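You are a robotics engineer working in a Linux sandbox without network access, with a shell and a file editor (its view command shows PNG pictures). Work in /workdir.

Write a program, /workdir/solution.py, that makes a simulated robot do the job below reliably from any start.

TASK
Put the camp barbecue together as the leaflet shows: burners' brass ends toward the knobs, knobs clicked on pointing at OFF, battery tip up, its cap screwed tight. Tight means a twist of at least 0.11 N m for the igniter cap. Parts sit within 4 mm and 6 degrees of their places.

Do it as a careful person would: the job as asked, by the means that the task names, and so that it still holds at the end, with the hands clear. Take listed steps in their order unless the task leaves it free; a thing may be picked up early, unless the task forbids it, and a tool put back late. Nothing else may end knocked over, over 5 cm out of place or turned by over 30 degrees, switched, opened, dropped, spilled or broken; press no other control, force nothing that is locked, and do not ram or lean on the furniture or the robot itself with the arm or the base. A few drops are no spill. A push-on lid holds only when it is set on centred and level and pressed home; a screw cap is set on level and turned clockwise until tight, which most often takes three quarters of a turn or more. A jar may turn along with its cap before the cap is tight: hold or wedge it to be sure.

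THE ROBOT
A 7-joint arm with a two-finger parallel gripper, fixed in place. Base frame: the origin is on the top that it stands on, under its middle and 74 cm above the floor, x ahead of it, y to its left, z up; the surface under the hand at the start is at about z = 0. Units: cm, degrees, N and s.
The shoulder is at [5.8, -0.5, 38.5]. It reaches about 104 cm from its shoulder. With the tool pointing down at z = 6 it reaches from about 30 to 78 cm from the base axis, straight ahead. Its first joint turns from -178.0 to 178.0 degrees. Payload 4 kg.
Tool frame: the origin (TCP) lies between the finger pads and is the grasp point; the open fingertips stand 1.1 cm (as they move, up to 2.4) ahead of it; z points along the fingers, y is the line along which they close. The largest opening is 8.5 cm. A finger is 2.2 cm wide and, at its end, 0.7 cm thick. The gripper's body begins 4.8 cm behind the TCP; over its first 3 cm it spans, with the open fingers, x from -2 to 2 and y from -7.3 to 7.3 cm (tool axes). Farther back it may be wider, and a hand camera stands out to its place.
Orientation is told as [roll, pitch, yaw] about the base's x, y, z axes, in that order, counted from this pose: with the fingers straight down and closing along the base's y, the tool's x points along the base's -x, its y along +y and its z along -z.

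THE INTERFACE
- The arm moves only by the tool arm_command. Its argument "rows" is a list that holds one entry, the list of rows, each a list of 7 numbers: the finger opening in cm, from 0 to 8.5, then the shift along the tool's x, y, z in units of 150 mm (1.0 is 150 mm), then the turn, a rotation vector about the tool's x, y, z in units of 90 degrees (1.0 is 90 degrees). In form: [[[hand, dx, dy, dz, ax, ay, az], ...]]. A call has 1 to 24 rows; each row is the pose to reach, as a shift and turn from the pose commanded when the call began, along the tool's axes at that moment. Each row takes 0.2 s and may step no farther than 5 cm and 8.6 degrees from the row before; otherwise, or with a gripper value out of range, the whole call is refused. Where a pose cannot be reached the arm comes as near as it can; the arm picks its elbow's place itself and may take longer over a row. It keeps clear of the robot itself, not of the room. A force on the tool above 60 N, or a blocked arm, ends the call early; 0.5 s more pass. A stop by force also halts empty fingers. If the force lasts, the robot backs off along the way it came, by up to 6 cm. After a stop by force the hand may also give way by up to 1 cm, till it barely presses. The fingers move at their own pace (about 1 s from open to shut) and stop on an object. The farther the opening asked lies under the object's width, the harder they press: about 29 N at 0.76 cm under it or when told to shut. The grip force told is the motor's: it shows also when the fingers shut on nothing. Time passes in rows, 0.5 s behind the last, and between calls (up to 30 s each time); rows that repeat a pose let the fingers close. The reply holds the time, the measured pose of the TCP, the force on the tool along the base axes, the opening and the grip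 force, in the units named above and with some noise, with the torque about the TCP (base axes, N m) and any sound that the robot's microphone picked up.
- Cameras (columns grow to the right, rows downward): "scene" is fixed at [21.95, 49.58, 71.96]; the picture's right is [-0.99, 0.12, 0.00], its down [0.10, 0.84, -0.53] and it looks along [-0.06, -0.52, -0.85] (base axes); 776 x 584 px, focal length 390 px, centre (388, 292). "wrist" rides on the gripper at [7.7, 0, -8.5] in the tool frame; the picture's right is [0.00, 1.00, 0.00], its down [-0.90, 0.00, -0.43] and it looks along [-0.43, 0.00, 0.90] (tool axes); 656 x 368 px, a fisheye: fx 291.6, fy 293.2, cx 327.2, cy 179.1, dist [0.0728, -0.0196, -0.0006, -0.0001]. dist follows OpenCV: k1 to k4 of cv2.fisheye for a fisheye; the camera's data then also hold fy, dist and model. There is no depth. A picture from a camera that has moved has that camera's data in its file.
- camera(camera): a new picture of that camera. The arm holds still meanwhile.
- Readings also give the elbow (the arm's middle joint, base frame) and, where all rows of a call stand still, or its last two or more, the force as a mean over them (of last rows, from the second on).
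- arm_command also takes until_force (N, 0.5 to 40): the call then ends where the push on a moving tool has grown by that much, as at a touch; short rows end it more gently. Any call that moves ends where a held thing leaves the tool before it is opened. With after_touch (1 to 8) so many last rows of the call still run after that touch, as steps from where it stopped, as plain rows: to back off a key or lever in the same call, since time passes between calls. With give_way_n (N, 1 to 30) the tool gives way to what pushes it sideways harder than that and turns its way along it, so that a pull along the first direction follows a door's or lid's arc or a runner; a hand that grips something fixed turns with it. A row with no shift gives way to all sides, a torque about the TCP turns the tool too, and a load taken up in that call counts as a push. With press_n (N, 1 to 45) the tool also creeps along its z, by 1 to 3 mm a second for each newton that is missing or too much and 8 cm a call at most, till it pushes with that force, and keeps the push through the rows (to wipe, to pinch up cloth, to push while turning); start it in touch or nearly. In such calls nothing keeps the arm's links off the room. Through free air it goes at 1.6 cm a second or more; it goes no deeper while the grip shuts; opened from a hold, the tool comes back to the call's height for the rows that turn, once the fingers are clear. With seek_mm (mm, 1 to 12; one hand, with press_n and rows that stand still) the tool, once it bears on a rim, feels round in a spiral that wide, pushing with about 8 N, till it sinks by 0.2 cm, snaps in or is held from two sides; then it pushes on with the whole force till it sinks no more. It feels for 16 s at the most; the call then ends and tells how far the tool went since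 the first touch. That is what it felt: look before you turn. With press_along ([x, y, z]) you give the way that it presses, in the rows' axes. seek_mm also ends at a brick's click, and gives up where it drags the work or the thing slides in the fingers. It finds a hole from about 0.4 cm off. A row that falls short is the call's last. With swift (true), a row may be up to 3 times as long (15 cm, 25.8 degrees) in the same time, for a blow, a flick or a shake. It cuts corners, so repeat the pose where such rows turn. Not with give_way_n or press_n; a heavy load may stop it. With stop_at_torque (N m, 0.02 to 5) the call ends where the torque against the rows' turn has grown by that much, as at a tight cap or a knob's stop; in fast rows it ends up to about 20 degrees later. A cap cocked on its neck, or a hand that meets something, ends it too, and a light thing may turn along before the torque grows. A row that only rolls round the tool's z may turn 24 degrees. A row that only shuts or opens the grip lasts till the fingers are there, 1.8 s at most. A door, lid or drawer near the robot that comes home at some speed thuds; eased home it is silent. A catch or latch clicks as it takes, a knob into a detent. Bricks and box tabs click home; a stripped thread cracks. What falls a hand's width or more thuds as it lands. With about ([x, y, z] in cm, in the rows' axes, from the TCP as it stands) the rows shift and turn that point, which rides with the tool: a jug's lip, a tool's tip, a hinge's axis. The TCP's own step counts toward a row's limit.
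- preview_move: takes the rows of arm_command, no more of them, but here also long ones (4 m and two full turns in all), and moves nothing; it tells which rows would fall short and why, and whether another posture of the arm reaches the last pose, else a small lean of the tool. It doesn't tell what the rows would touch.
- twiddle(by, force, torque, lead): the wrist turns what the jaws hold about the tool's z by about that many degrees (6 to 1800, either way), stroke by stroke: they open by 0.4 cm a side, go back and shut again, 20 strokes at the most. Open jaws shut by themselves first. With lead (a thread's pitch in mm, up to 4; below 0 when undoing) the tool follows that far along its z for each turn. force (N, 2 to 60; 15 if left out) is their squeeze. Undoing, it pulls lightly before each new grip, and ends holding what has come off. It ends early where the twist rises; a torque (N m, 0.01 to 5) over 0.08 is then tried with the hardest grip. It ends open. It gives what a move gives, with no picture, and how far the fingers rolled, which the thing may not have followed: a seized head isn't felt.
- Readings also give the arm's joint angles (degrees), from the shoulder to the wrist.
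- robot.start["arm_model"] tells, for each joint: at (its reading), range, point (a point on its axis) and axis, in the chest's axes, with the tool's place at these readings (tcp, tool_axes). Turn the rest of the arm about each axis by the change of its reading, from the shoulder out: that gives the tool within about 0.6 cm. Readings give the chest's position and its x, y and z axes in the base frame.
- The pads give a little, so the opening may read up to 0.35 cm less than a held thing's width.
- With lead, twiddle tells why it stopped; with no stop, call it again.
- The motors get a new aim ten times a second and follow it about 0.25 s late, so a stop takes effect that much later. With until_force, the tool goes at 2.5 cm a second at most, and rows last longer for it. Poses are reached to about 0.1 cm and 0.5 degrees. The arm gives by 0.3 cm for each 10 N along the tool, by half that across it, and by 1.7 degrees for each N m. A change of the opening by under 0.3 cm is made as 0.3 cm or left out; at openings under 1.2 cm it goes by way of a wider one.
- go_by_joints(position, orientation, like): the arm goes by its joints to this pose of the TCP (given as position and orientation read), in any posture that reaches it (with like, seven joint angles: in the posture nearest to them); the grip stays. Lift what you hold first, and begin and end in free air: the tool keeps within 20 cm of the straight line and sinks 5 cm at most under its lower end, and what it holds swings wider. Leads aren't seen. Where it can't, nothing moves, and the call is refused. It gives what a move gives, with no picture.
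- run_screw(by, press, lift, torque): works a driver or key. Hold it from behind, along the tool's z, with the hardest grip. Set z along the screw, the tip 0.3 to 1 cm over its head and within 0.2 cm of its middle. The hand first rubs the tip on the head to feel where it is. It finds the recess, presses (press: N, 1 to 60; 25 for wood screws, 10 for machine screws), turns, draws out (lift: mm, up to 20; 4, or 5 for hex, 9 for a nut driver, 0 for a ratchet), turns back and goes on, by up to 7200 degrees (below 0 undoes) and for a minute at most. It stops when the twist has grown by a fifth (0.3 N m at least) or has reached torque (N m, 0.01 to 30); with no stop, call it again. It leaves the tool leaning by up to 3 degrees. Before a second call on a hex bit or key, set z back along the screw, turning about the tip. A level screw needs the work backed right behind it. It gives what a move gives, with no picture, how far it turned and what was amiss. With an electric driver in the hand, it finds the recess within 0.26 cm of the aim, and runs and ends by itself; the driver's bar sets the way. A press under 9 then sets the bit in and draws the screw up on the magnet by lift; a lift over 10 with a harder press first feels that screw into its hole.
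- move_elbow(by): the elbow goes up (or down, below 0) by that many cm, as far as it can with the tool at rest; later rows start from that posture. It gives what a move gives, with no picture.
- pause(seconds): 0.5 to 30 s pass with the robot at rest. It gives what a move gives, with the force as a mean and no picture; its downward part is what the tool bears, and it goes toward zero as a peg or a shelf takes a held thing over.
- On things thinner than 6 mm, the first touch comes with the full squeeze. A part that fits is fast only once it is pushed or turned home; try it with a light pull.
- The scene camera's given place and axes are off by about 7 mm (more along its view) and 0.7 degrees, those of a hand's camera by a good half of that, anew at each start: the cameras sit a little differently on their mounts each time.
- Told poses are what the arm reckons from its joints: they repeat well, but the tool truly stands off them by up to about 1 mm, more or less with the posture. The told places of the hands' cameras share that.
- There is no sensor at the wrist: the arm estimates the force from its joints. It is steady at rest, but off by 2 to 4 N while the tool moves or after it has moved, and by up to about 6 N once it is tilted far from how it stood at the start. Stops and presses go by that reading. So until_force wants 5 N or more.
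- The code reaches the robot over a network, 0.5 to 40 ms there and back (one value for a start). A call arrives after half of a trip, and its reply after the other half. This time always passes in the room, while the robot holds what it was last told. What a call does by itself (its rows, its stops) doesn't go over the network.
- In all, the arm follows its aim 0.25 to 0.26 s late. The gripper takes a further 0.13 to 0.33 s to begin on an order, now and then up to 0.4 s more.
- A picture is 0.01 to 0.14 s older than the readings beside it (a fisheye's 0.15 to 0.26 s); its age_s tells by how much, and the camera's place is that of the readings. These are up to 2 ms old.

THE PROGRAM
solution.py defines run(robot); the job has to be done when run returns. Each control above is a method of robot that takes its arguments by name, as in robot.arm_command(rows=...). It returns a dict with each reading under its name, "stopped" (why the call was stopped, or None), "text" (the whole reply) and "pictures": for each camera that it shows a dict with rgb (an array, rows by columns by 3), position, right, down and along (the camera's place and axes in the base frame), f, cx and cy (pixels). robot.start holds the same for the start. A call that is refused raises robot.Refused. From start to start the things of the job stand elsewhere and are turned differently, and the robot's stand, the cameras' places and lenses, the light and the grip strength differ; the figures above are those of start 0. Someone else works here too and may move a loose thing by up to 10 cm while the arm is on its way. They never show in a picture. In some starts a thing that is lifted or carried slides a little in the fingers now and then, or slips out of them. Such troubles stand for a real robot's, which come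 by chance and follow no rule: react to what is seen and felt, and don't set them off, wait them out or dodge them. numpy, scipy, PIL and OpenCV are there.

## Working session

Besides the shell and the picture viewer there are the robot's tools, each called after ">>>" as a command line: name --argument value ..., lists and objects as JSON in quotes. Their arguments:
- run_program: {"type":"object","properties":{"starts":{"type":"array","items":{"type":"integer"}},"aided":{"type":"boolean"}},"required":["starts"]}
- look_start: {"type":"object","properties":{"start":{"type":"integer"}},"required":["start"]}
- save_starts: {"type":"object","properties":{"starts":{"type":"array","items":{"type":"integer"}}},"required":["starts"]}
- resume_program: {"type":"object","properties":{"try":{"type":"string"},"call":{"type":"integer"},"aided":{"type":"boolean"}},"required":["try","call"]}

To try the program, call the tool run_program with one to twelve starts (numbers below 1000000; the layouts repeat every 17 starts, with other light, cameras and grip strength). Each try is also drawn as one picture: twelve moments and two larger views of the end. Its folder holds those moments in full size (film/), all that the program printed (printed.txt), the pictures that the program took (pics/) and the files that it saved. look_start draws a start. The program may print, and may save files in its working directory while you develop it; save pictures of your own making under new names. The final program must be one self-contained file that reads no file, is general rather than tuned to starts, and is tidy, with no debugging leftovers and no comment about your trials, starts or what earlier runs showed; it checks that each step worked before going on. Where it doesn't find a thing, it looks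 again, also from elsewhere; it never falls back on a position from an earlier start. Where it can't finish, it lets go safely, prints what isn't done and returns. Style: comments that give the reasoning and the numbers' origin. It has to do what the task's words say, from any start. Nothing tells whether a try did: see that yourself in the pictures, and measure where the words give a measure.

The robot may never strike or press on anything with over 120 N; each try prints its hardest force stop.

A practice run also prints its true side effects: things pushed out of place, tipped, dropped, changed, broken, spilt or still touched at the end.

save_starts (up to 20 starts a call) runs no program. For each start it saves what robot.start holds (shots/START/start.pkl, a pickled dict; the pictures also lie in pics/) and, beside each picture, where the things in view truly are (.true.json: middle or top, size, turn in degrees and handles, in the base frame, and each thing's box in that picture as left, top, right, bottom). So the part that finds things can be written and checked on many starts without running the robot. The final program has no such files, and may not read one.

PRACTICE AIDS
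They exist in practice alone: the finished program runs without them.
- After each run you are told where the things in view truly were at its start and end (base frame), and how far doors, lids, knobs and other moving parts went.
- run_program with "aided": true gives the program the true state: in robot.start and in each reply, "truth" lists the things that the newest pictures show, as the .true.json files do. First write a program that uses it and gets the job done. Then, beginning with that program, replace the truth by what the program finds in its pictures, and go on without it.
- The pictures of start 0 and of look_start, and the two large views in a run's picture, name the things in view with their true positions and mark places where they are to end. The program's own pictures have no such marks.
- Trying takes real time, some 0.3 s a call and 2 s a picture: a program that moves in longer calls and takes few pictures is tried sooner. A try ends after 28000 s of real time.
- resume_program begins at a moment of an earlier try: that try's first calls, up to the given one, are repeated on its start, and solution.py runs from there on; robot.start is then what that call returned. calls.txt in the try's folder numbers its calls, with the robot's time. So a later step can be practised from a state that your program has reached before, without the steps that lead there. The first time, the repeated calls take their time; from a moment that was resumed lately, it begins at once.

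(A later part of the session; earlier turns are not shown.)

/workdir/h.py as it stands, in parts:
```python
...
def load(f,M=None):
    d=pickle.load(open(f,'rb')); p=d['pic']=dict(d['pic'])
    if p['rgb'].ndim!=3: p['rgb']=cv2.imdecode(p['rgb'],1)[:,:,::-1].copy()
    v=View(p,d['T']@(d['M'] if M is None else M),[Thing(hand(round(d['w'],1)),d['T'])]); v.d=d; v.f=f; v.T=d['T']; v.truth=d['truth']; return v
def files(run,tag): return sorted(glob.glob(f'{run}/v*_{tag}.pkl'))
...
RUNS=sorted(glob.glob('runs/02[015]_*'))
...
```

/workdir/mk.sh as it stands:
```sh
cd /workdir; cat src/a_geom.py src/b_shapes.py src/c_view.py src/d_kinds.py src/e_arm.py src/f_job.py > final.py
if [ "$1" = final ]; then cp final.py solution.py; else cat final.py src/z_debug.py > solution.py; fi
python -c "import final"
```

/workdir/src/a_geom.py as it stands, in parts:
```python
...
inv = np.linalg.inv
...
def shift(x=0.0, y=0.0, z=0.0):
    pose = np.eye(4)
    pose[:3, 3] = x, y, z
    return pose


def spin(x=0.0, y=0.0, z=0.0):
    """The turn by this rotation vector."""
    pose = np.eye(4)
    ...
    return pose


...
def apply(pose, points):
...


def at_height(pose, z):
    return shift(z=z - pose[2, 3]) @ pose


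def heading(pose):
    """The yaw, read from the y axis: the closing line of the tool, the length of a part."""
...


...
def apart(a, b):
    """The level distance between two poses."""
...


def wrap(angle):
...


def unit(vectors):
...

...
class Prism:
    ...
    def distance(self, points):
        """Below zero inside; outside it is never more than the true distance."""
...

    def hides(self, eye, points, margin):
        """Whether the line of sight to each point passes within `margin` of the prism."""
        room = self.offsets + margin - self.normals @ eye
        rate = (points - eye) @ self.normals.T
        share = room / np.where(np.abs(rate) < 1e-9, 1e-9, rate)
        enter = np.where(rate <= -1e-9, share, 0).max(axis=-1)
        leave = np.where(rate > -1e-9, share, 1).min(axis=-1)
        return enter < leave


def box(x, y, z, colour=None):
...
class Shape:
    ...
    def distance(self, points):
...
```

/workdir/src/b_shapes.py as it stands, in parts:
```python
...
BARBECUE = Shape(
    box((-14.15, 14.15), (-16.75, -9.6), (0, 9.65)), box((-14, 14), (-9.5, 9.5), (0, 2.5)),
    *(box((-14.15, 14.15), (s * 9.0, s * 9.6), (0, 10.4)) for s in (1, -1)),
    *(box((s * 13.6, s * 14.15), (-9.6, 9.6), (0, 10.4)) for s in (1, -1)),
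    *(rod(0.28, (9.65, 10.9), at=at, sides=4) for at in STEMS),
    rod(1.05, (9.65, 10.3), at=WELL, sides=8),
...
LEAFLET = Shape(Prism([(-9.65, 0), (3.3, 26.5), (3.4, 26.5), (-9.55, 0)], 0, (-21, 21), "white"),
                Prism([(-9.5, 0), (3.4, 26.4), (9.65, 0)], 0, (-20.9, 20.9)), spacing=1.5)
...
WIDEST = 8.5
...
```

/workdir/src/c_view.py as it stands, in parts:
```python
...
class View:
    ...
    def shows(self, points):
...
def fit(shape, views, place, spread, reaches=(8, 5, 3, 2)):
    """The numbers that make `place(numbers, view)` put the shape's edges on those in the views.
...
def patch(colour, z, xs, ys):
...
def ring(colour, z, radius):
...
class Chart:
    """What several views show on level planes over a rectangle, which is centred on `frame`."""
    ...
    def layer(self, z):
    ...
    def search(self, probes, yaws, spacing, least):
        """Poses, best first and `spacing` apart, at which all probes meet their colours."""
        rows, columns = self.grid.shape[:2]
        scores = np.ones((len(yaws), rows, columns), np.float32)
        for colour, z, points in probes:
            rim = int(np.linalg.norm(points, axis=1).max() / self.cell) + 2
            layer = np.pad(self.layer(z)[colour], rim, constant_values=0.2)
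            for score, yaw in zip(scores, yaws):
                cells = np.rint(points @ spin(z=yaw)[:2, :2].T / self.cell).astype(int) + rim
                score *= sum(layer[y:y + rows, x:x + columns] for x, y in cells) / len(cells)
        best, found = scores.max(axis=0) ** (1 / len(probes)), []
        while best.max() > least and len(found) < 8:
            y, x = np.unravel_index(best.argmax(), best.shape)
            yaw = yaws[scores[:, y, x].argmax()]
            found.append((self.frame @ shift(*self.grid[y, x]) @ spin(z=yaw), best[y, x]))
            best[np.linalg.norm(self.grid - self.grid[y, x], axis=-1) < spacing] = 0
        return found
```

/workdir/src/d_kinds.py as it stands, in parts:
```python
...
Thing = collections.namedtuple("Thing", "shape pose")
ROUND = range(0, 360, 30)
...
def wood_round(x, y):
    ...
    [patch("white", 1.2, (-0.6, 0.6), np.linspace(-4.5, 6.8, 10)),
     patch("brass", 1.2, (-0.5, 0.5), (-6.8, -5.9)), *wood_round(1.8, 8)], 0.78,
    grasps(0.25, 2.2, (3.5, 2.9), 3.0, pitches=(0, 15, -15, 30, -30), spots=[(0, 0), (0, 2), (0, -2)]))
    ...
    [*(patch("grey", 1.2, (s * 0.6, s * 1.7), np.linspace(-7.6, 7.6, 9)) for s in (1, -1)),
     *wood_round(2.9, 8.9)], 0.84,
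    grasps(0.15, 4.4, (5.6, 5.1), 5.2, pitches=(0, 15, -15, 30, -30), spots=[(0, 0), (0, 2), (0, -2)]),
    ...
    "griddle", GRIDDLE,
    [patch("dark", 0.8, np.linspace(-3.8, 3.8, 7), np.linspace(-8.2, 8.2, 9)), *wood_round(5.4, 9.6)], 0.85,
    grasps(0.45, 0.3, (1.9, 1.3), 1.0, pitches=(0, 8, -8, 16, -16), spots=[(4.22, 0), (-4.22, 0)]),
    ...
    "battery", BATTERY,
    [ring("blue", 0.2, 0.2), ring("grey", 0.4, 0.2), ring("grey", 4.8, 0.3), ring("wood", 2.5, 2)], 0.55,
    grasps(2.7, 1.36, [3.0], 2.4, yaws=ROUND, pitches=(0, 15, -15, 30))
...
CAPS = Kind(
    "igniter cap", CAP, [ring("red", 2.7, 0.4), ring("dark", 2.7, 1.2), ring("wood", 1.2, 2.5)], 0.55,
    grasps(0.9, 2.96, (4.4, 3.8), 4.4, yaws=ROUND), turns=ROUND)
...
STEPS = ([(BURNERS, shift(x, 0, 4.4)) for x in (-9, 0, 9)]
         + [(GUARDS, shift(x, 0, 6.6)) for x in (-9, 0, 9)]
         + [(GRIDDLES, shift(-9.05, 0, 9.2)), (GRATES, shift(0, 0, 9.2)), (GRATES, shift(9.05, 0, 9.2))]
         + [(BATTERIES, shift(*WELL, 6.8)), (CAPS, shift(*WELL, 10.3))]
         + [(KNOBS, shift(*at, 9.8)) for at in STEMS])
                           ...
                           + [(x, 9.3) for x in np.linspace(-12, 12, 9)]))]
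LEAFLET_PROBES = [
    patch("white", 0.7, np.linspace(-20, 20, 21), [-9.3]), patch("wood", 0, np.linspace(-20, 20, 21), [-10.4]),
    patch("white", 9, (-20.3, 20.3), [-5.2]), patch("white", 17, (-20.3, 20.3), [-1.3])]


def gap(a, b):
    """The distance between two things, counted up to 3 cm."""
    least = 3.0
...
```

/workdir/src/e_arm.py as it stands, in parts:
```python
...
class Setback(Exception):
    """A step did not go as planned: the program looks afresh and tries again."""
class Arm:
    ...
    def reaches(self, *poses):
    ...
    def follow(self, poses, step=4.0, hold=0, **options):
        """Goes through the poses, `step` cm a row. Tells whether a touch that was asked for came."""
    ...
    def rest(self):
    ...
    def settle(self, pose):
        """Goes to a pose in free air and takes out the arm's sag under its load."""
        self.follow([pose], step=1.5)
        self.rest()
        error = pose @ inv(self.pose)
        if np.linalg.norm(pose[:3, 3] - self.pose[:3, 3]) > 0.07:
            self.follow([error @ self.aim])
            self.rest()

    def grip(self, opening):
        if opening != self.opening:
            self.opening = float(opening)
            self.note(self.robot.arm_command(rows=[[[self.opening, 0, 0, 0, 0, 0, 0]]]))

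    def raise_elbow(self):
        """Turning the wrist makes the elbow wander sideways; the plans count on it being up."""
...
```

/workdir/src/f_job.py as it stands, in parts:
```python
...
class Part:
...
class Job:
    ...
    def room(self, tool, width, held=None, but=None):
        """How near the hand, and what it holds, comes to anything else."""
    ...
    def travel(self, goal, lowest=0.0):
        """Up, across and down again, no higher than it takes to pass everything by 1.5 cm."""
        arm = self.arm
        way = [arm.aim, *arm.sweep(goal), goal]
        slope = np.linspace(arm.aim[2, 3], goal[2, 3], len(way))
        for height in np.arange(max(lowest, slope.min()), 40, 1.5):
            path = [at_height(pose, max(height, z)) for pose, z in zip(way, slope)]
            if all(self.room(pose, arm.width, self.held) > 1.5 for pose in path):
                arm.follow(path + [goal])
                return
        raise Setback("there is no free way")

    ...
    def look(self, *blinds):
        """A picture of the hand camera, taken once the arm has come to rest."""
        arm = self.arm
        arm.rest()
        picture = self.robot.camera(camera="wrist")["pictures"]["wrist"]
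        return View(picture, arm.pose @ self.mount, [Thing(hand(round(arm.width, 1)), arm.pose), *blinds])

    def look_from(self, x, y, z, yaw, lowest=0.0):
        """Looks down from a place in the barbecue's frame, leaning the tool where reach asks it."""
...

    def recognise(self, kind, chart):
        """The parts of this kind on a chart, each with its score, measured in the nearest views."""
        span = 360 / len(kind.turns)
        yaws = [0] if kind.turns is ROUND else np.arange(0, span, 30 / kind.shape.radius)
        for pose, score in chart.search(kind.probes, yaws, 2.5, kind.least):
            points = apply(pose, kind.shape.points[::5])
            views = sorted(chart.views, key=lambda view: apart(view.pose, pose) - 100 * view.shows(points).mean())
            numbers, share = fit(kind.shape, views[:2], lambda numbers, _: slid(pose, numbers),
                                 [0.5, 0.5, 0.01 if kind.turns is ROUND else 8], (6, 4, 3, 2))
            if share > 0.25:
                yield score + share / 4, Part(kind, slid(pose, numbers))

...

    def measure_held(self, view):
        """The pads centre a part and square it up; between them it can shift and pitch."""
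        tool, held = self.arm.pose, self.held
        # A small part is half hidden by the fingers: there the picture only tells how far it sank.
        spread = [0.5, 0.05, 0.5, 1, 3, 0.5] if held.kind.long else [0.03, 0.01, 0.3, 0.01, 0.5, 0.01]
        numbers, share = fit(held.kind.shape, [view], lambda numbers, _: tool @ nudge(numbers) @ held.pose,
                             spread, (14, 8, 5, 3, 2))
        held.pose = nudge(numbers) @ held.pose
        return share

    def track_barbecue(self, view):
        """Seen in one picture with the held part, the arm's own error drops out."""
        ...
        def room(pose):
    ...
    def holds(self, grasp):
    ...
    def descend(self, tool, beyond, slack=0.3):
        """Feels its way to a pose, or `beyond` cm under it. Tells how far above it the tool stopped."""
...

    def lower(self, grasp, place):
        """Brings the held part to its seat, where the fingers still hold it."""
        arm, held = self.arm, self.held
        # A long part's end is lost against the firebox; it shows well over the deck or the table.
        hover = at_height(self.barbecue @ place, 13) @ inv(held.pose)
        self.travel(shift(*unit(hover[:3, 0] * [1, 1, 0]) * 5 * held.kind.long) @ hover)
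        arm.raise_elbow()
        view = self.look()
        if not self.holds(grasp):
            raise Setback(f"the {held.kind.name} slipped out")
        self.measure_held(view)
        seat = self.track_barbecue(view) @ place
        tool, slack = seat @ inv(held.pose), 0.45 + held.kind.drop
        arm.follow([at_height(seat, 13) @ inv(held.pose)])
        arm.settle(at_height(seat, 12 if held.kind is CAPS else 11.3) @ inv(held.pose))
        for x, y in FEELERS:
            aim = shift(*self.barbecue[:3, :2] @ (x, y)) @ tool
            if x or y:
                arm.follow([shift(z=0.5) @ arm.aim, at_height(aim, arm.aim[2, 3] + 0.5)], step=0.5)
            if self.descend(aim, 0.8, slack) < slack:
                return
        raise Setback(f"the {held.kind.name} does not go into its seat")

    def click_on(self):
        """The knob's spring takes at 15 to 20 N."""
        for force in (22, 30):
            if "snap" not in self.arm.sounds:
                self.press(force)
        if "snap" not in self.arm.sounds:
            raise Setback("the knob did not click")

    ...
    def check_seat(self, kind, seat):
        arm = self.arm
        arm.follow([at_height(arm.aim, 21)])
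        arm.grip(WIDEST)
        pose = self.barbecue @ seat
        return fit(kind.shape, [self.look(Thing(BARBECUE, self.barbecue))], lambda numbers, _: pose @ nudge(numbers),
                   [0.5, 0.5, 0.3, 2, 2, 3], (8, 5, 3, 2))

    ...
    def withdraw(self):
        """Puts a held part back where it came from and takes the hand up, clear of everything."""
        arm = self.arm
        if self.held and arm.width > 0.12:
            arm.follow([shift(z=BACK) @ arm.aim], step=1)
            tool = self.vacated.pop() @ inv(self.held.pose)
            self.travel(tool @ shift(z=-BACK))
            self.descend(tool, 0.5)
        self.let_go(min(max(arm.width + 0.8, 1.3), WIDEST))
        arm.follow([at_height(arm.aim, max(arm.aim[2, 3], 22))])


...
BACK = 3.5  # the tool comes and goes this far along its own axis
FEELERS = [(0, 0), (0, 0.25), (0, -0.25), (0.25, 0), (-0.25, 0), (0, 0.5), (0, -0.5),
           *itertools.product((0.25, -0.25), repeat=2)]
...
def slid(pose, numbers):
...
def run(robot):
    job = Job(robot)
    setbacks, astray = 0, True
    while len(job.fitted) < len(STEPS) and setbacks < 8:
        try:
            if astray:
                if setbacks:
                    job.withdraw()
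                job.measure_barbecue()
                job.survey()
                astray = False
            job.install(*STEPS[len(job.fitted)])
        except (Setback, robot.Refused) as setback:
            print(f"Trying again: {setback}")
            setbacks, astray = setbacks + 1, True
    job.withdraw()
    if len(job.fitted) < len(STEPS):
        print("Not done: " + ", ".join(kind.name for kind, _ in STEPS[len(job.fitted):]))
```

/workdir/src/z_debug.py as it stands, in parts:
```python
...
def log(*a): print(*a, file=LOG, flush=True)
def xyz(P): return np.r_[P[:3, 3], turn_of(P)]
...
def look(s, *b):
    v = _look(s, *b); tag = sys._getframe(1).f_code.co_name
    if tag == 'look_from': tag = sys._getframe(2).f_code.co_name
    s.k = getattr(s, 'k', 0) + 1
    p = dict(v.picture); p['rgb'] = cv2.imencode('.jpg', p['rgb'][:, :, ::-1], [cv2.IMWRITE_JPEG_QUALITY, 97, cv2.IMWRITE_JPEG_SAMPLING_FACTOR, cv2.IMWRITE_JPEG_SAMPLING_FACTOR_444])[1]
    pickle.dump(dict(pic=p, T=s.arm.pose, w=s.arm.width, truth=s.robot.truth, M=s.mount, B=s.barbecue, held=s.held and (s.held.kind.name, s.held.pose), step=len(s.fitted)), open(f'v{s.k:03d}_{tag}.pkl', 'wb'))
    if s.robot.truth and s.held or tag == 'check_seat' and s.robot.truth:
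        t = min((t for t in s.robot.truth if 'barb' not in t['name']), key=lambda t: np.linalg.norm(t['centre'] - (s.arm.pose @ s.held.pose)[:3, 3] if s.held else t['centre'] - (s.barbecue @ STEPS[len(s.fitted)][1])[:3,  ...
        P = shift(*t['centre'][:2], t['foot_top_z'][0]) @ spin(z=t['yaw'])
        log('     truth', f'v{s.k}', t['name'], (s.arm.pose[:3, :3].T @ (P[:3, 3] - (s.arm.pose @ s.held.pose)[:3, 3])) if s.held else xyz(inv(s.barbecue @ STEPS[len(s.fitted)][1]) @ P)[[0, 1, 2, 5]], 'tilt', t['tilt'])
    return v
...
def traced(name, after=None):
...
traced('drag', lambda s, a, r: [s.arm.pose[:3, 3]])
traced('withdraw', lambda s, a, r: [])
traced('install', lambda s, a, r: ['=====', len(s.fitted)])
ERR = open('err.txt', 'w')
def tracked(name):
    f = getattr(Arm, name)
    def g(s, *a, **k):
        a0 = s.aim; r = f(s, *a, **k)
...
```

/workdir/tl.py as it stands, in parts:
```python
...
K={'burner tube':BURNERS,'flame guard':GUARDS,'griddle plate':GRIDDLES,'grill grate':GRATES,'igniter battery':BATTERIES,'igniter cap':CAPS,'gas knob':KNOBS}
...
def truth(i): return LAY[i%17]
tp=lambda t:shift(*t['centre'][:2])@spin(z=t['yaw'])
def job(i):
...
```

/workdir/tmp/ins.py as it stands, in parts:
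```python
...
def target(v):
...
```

```bash
cd /workdir; cp -r src old/src_0530; python - <<'E'
def sub(f,a,b):
    s=open(f).read(); assert a in s,a; open(f,'w').write(s.replace(a,b))
def between(f,a,b,new):
    s=open(f).read(); i=s.index(a); j=s.index(b,i); open(f,'w').write(s[:i]+new+s[j:])
C,D,E,F='src/c_view.py','src/d_kinds.py','src/e_arm.py','src/f_job.py'
sub(C,'score *= sum(layer[y:y + rows, x:x + columns] for x, y in cells) / len(cells)','score *= 0.1 + 0.9 * sum(layer[y:y + rows, x:x + columns] for x, y in cells) / len(cells)')
between(E,'        error = pose @ inv(self.pose)','    def grip','''        if np.linalg.norm(pose[:3, 3] - self.pose[:3, 3]) > 0.05:
            self.aim = self.pose  # rows are relative, so the correction stays in all later moves
            self.follow([pose])

''')
sub(D,"*wood_round(1.8, 8)], 0.78","*wood_round(1.8, 8)], 0.72")
sub(D,"*wood_round(2.9, 8.9)], 0.84","*wood_round(2.9, 8.9)], 0.86")
sub(D,"*wood_round(5.4, 9.6)], 0.85","*wood_round(5.4, 9.6)], 0.9")
sub(D,'ring("wood", 2.5, 2)], 0.55','ring("wood", 2.5, 2)], 0.66')
sub(D,'ring("wood", 1.2, 2.5)], 0.55','ring("wood", 1.2, 2.5)], 0.68')
between(D,'LEAFLET_PROBES = [','def gap','''LEAFLET_PROBES = [
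    patch("white", 0.7, np.linspace(-20, 20, 21), [-9.3]), patch("wood", 0, np.linspace(-20, 20, 21), [-10.4]),
    patch("white", 1.5, (-20.4, 20.4), [-8.9]), patch("wood", 1.5, (-21.7, 21.7), [-8.9]),
    patch("white", 9, (-20.3, 20.3), [-5.2])]


''')
sub(F,'''                arm.follow(path + [goal])''','''                arm.follow(path + [goal], step=2 if self.held else 4)''')
sub(F,'''        slope = np.linspace(arm.aim[2, 3], goal[2, 3], len(way))
        for height in np.arange(max(lowest, slope.min()), 40, 1.5):''','''        slope = np.linspace(arm.aim[2, 3], goal[2, 3], len(way))
        for height in np.arange(max(lowest, slope.min()), 40, 1.0):''')
between(F,'    def recognise(','    def measure_held','''    def recognise(self, kinds, chart, least=1.0):
        """The parts of these kinds on a chart, the surest first, measured in the nearest views."""
        finds = []
        for kind in kinds:
            yaws = [0] if kind.turns is ROUND else np.arange(0, 360 / len(kind.turns), 30 / kind.shape.radius)
            for pose, score in chart.search(kind.probes, yaws, 2.5, min(least, kind.least)):
                points = apply(pose, kind.shape.points[::5])
                views = sorted(chart.views,
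                               key=lambda view: apart(view.pose, pose) - 100 * view.shows(points).mean())
                numbers, share = fit(kind.shape, views[:2], lambda numbers, _: slid(pose, numbers),
                                     [1, 1, 0.01 if kind.turns is ROUND else 40], (9, 6, 4, 3, 2))
                if share > 0.15:
                    finds.append((score + share / 4, Part(kind, slid(pose, numbers))))
        parts = []
        for _, part in sorted(finds, key=lambda find: -find[0]):
            # Of two finds that overlap, the weaker one is a misreading of the stronger.
            core = apply(part.pose, 0.8 * part.kind.shape.points)
            if not (any(other.kind.shape.spans(apply(inv(other.pose), core)) for other in parts)
                    or any(other.shape.distance(apply(inv(other.pose), core)).min() < 0
                           for other in self.fixed + [Thing(BARBECUE, self.barbecue)])):
                parts.append(part)
        return parts

    def survey(self, offset=0):
        """Looks along the table and notes all that lies on it."""
        self.arm.grip(WIDEST)
        views = []
        for x, y in ((26, -2), (52, -22), (26, -24), (0, -24), (-24, -22), (-44, -22), (-36, -6)):
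            views += self.look_from(x + offset, y + offset / 2, 30, 90)
        for view in views:
            view.blinds.append(Thing(BARBECUE, self.barbecue))
        chart = Chart(views, self.barbecue @ shift(3, -6), (85, 42), 0.33)
        for pose, _ in chart.search(LEAFLET_PROBES, np.arange(-40, 41, 2), 50, 0.75)[:1]:
            self.fixed[1:] = [Thing(LEAFLET, pose)]
        self.loose = []
        missing = collections.Counter(kind for kind, _ in STEPS[len(self.fitted):])
        for part in self.recognise(missing, chart):
            if missing[part.kind]:
                missing[part.kind] -= 1
                self.loose.append(part)

    def inspect(self, part, tool):
        """Measures a part from above the pose that it will be taken in."""
        self.arm.grip(WIDEST)
        for back in (12, 16, 20, 9):
            for vantage in (tool @ shift(z=-back), shift(z=back) @ tool @ shift(z=-BACK)):
                if self.arm.reaches(vantage) and self.room(vantage, WIDEST) > 1.6:
                    self.travel(vantage)
                    self.arm.raise_elbow()
                    size = 2 * part.kind.shape.radius + 3
                    chart = Chart([self.look()], part.pose, (size, size), 0.25)
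                    for seen in self.recognise([part.kind], chart, least=0.5):
                        if apart(seen.pose, part.pose) < 1.5:
                            part.pose = seen.pose
                            return
                    raise Setback(f"the {part.kind.name} is no longer where it lay")
        raise Setback(f"the {part.kind.name} cannot be looked at")

''')
sub('src/a_geom.py','''    def hides(self, eye, points, margin):
        return np.any(''','''    def spans(self, points):
        """Whether any of the points lies within the shape's bounding box."""
        return np.all((points > self.bounds[0]) & (points < self.bounds[1]), axis=1).any()

    def hides(self, eye, points, margin):
        return np.any(''')
sub(F,'''                             spread, (14, 8, 5, 3, 2))''','''                             spread, (32, 24, 14, 8, 5, 3, 2)[0 if held.kind.long else 2:])''')
between(F,'    def lower(','    def click_on','''    def line_up(self, grasp, place):
        """Holds the part over its place and looks at both. Tells where the place is."""
        arm, held = self.arm, self.held
        hover = at_height(self.barbecue @ place, HOVER) @ inv(held.pose)
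        # A long part's end is lost against the firebox; it shows well over the deck or the table.
        ahead = shift(*5 * unit(hover[:3, 0] * [1, 1, 0])) @ hover
        self.travel(ahead if held.kind.long and arm.reaches(ahead) else hover)
        arm.raise_elbow()
        view = self.look()
        if not self.holds(grasp):
            raise Setback(f"the {held.kind.name} slipped out")
        self.measure_held(view)
        return self.track_barbecue(view) @ place

    def lower(self, grasp, place):
        """Brings the held part to its seat, where the fingers still hold it."""
        arm, held = self.arm, self.held
        slack = 0.35 + held.kind.drop
        for x, y, yaw in FEELERS:
            seat = shift(*self.barbecue[:3, :2] @ (x, y)) @ self.line_up(grasp, place)
            seat = seat @ spin(z=0 if held.kind.long else yaw)
            arm.follow([at_height(seat, HOVER) @ inv(held.pose)], step=2)
            arm.settle(at_height(seat, 12 if held.kind is CAPS else 11.3) @ inv(held.pose))
            if self.descend(seat @ inv(held.pose), 0.8, slack) < slack:
                return
            arm.follow([at_height(arm.aim @ held.pose, HOVER) @ inv(held.pose)], step=1)
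        raise Setback(f"the {held.kind.name} does not go into its seat")

''')
between(F,'FEELERS = [','BARS =','''HOVER = 13
FEELERS = [(0, 0, 0), (0, 0, 0), (0, 0.2, 3), (0, -0.2, -3), (0.2, 0, -3), (-0.2, 0, 3), (0, 0.4, 0), (0, -0.4, 0)]
''')
sub(F,"        if self.held and arm.width > 0.12:\n","        arm.rest()\n        if self.held and arm.width > 0.12:\n")
sub(F,'''    setbacks, astray = 0, True
    while len(job.fitted) < len(STEPS) and setbacks < 8:''','''    setbacks, astray = 0, True
    while len(job.fitted) < len(STEPS) and setbacks < 5:''')
sub(F,"                job.survey()\n                astray","                job.survey((0, 0, 6, -6)[setbacks % 4])\n                astray")
sub(F,"        pose = self.barbecue @ seat\n","        pose = self.barbecue @ seat @ shift(z=-0.6 * (kind is CAPS))\n")
Z='src/z_debug.py'
sub(Z,"    if tag == 'look_from': tag = sys._getframe(2).f_code.co_name\n","    if tag == 'look_from': tag = sys._getframe(2).f_code.co_name\n    if tag == 'line_up': tag = 'lower'\n")
sub(Z,"traced('withdraw', lambda s, a, r: [])","""traced('withdraw', lambda s, a, r: [])
_mb = Job.measure_barbecue
def mb(s):
    _mb(s)
    log('   TRUTH', *[f"{t['name'][-7:]}{apply(inv(s.barbecue), t['centre']).round(1)}y{wrap(t['yaw'] - heading(s.barbecue)):.0f}t{t['tilt']}" for t in s.robot.truth or [] if t['tilt'] > 3 or t['foot_top_z'][0] > .3])
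Job.measure_barbecue = mb""")
E
sh mk.sh; cat > tmp/sv2.py <<'E'
import sys; sys.path.insert(0,'/workdir'); sys.path.insert(0,'/workdir/tmp')
from h import *
from ins import target
def one(run):
    i=int(run[14:]); j=job(i); j.loose=[]; j.fixed=j.fixed[:1]; fs=files(run,'survey'); n0=int(fs[0].split('/v')[1][:3]); fs=[f for k,f in enumerate(fs) if int(f.split('/v')[1][:3])==n0+k]
    V=[load(f) for f in fs]; j.barbecue=V[0].d['B']; it=iter(V); j.arm.grip=lambda w:0; j.look_from=lambda *a,**k:[v for v in [next(it,None)] if v]
    t0=time.time(); j.survey(); o=[run,round(time.time()-t0,1)]
    lf=[tp(t) for t in truth(i) if t['name']=='leaflet'][0]; o.append(xyz(inv(lf)@j.fixed[1].pose)[[0,1,5]] if j.fixed[1:] else 'NOLEAF')
    for t in {(t['name'],tuple(np.round(t['centre']))):t for v in V for t in v.truth}.values():
        if t['name'] in K and not any(p.kind is K[t['name']] and apart(p.pose,tp(t))<.7 for p in j.loose): o.append('MISS '+t['name'])
    o.append(len(j.loose)); j.travel=lambda *a:0; j.arm.raise_elbow=lambda:0; j.room=lambda *a:3; j.arm.reaches=lambda *a:True
    for f in files(run,'inspect')[:16]:
        v=load(f); t=target(v); p=Part(K[t['name']],tp(t)); j.look=lambda:v
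        try: j.inspect(p,v.T)
        except Setback as e: o.append(f[-16:-12]+str(e))
        if apart(p.pose,tp(t))>.4: o.append(f[-16:-12]+' off')
    return o
if __name__=='__main__':
    import multiprocessing as mp
    for o in mp.Pool(2).map(one,sys.argv[1:] or RUNS): print(*o)
E
export OMP_NUM_THREADS=1 OPENBLAS_NUM_THREADS=1; time python tmp/sv2.py
```

```text
runs/020_start0 2.9 [-0.04 -0.06  2.  ] 14
runs/020_start6 3.0 [ 0.04  0.16 -1.26] 14
runs/021_start1 2.9 [ 0.38 -0.08 -0.55] 14
runs/021_start13 2.9 [-0.14  0.2   1.31] 14
runs/021_start14 2.9 [-0.12  0.33 -0.55] 14
runs/021_start2 3.0 [-0.4   0.39 -0.66] 14
runs/021_start4 3.0 [-0.23  0.3  -2.08] 14
runs/021_start5 2.9 [ 0.2  -0.06 -0.21] 14
runs/025_start22 2.8 [ 0.27  0.05 -0.38] 14
runs/025_start23 2.9 [-0.32  0.14 -1.19] 14
runs/025_start28 3.1 [0.32 0.39 0.38] 14
runs/025_start33 2.9 [-0.1   0.19 -1.03] 14
runs/025_start38 3.2 [-0.18  0.56 -2.33] 14
runs/025_start47 3.1 [0.04 0.37 0.71] 14
runs/025_start53 3.1 [-0.38  0.44 -0.73] 14
runs/025_start56 2.9 [ 0.33  0.44 -0.86] 14
runs/025_start59 3.0 [-0.47  0.36  0.03] 14
runs/025_start63 3.1 [0.15 0.17 0.36] 14
runs/025_start73 2.9 [ 0.31  0.31 -0.68] 14
runs/025_start9 3.0 [ 0.1   0.07 -0.94] 14
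real	0m52.089s
user	1m33.323s
sys	0m1.236s
```

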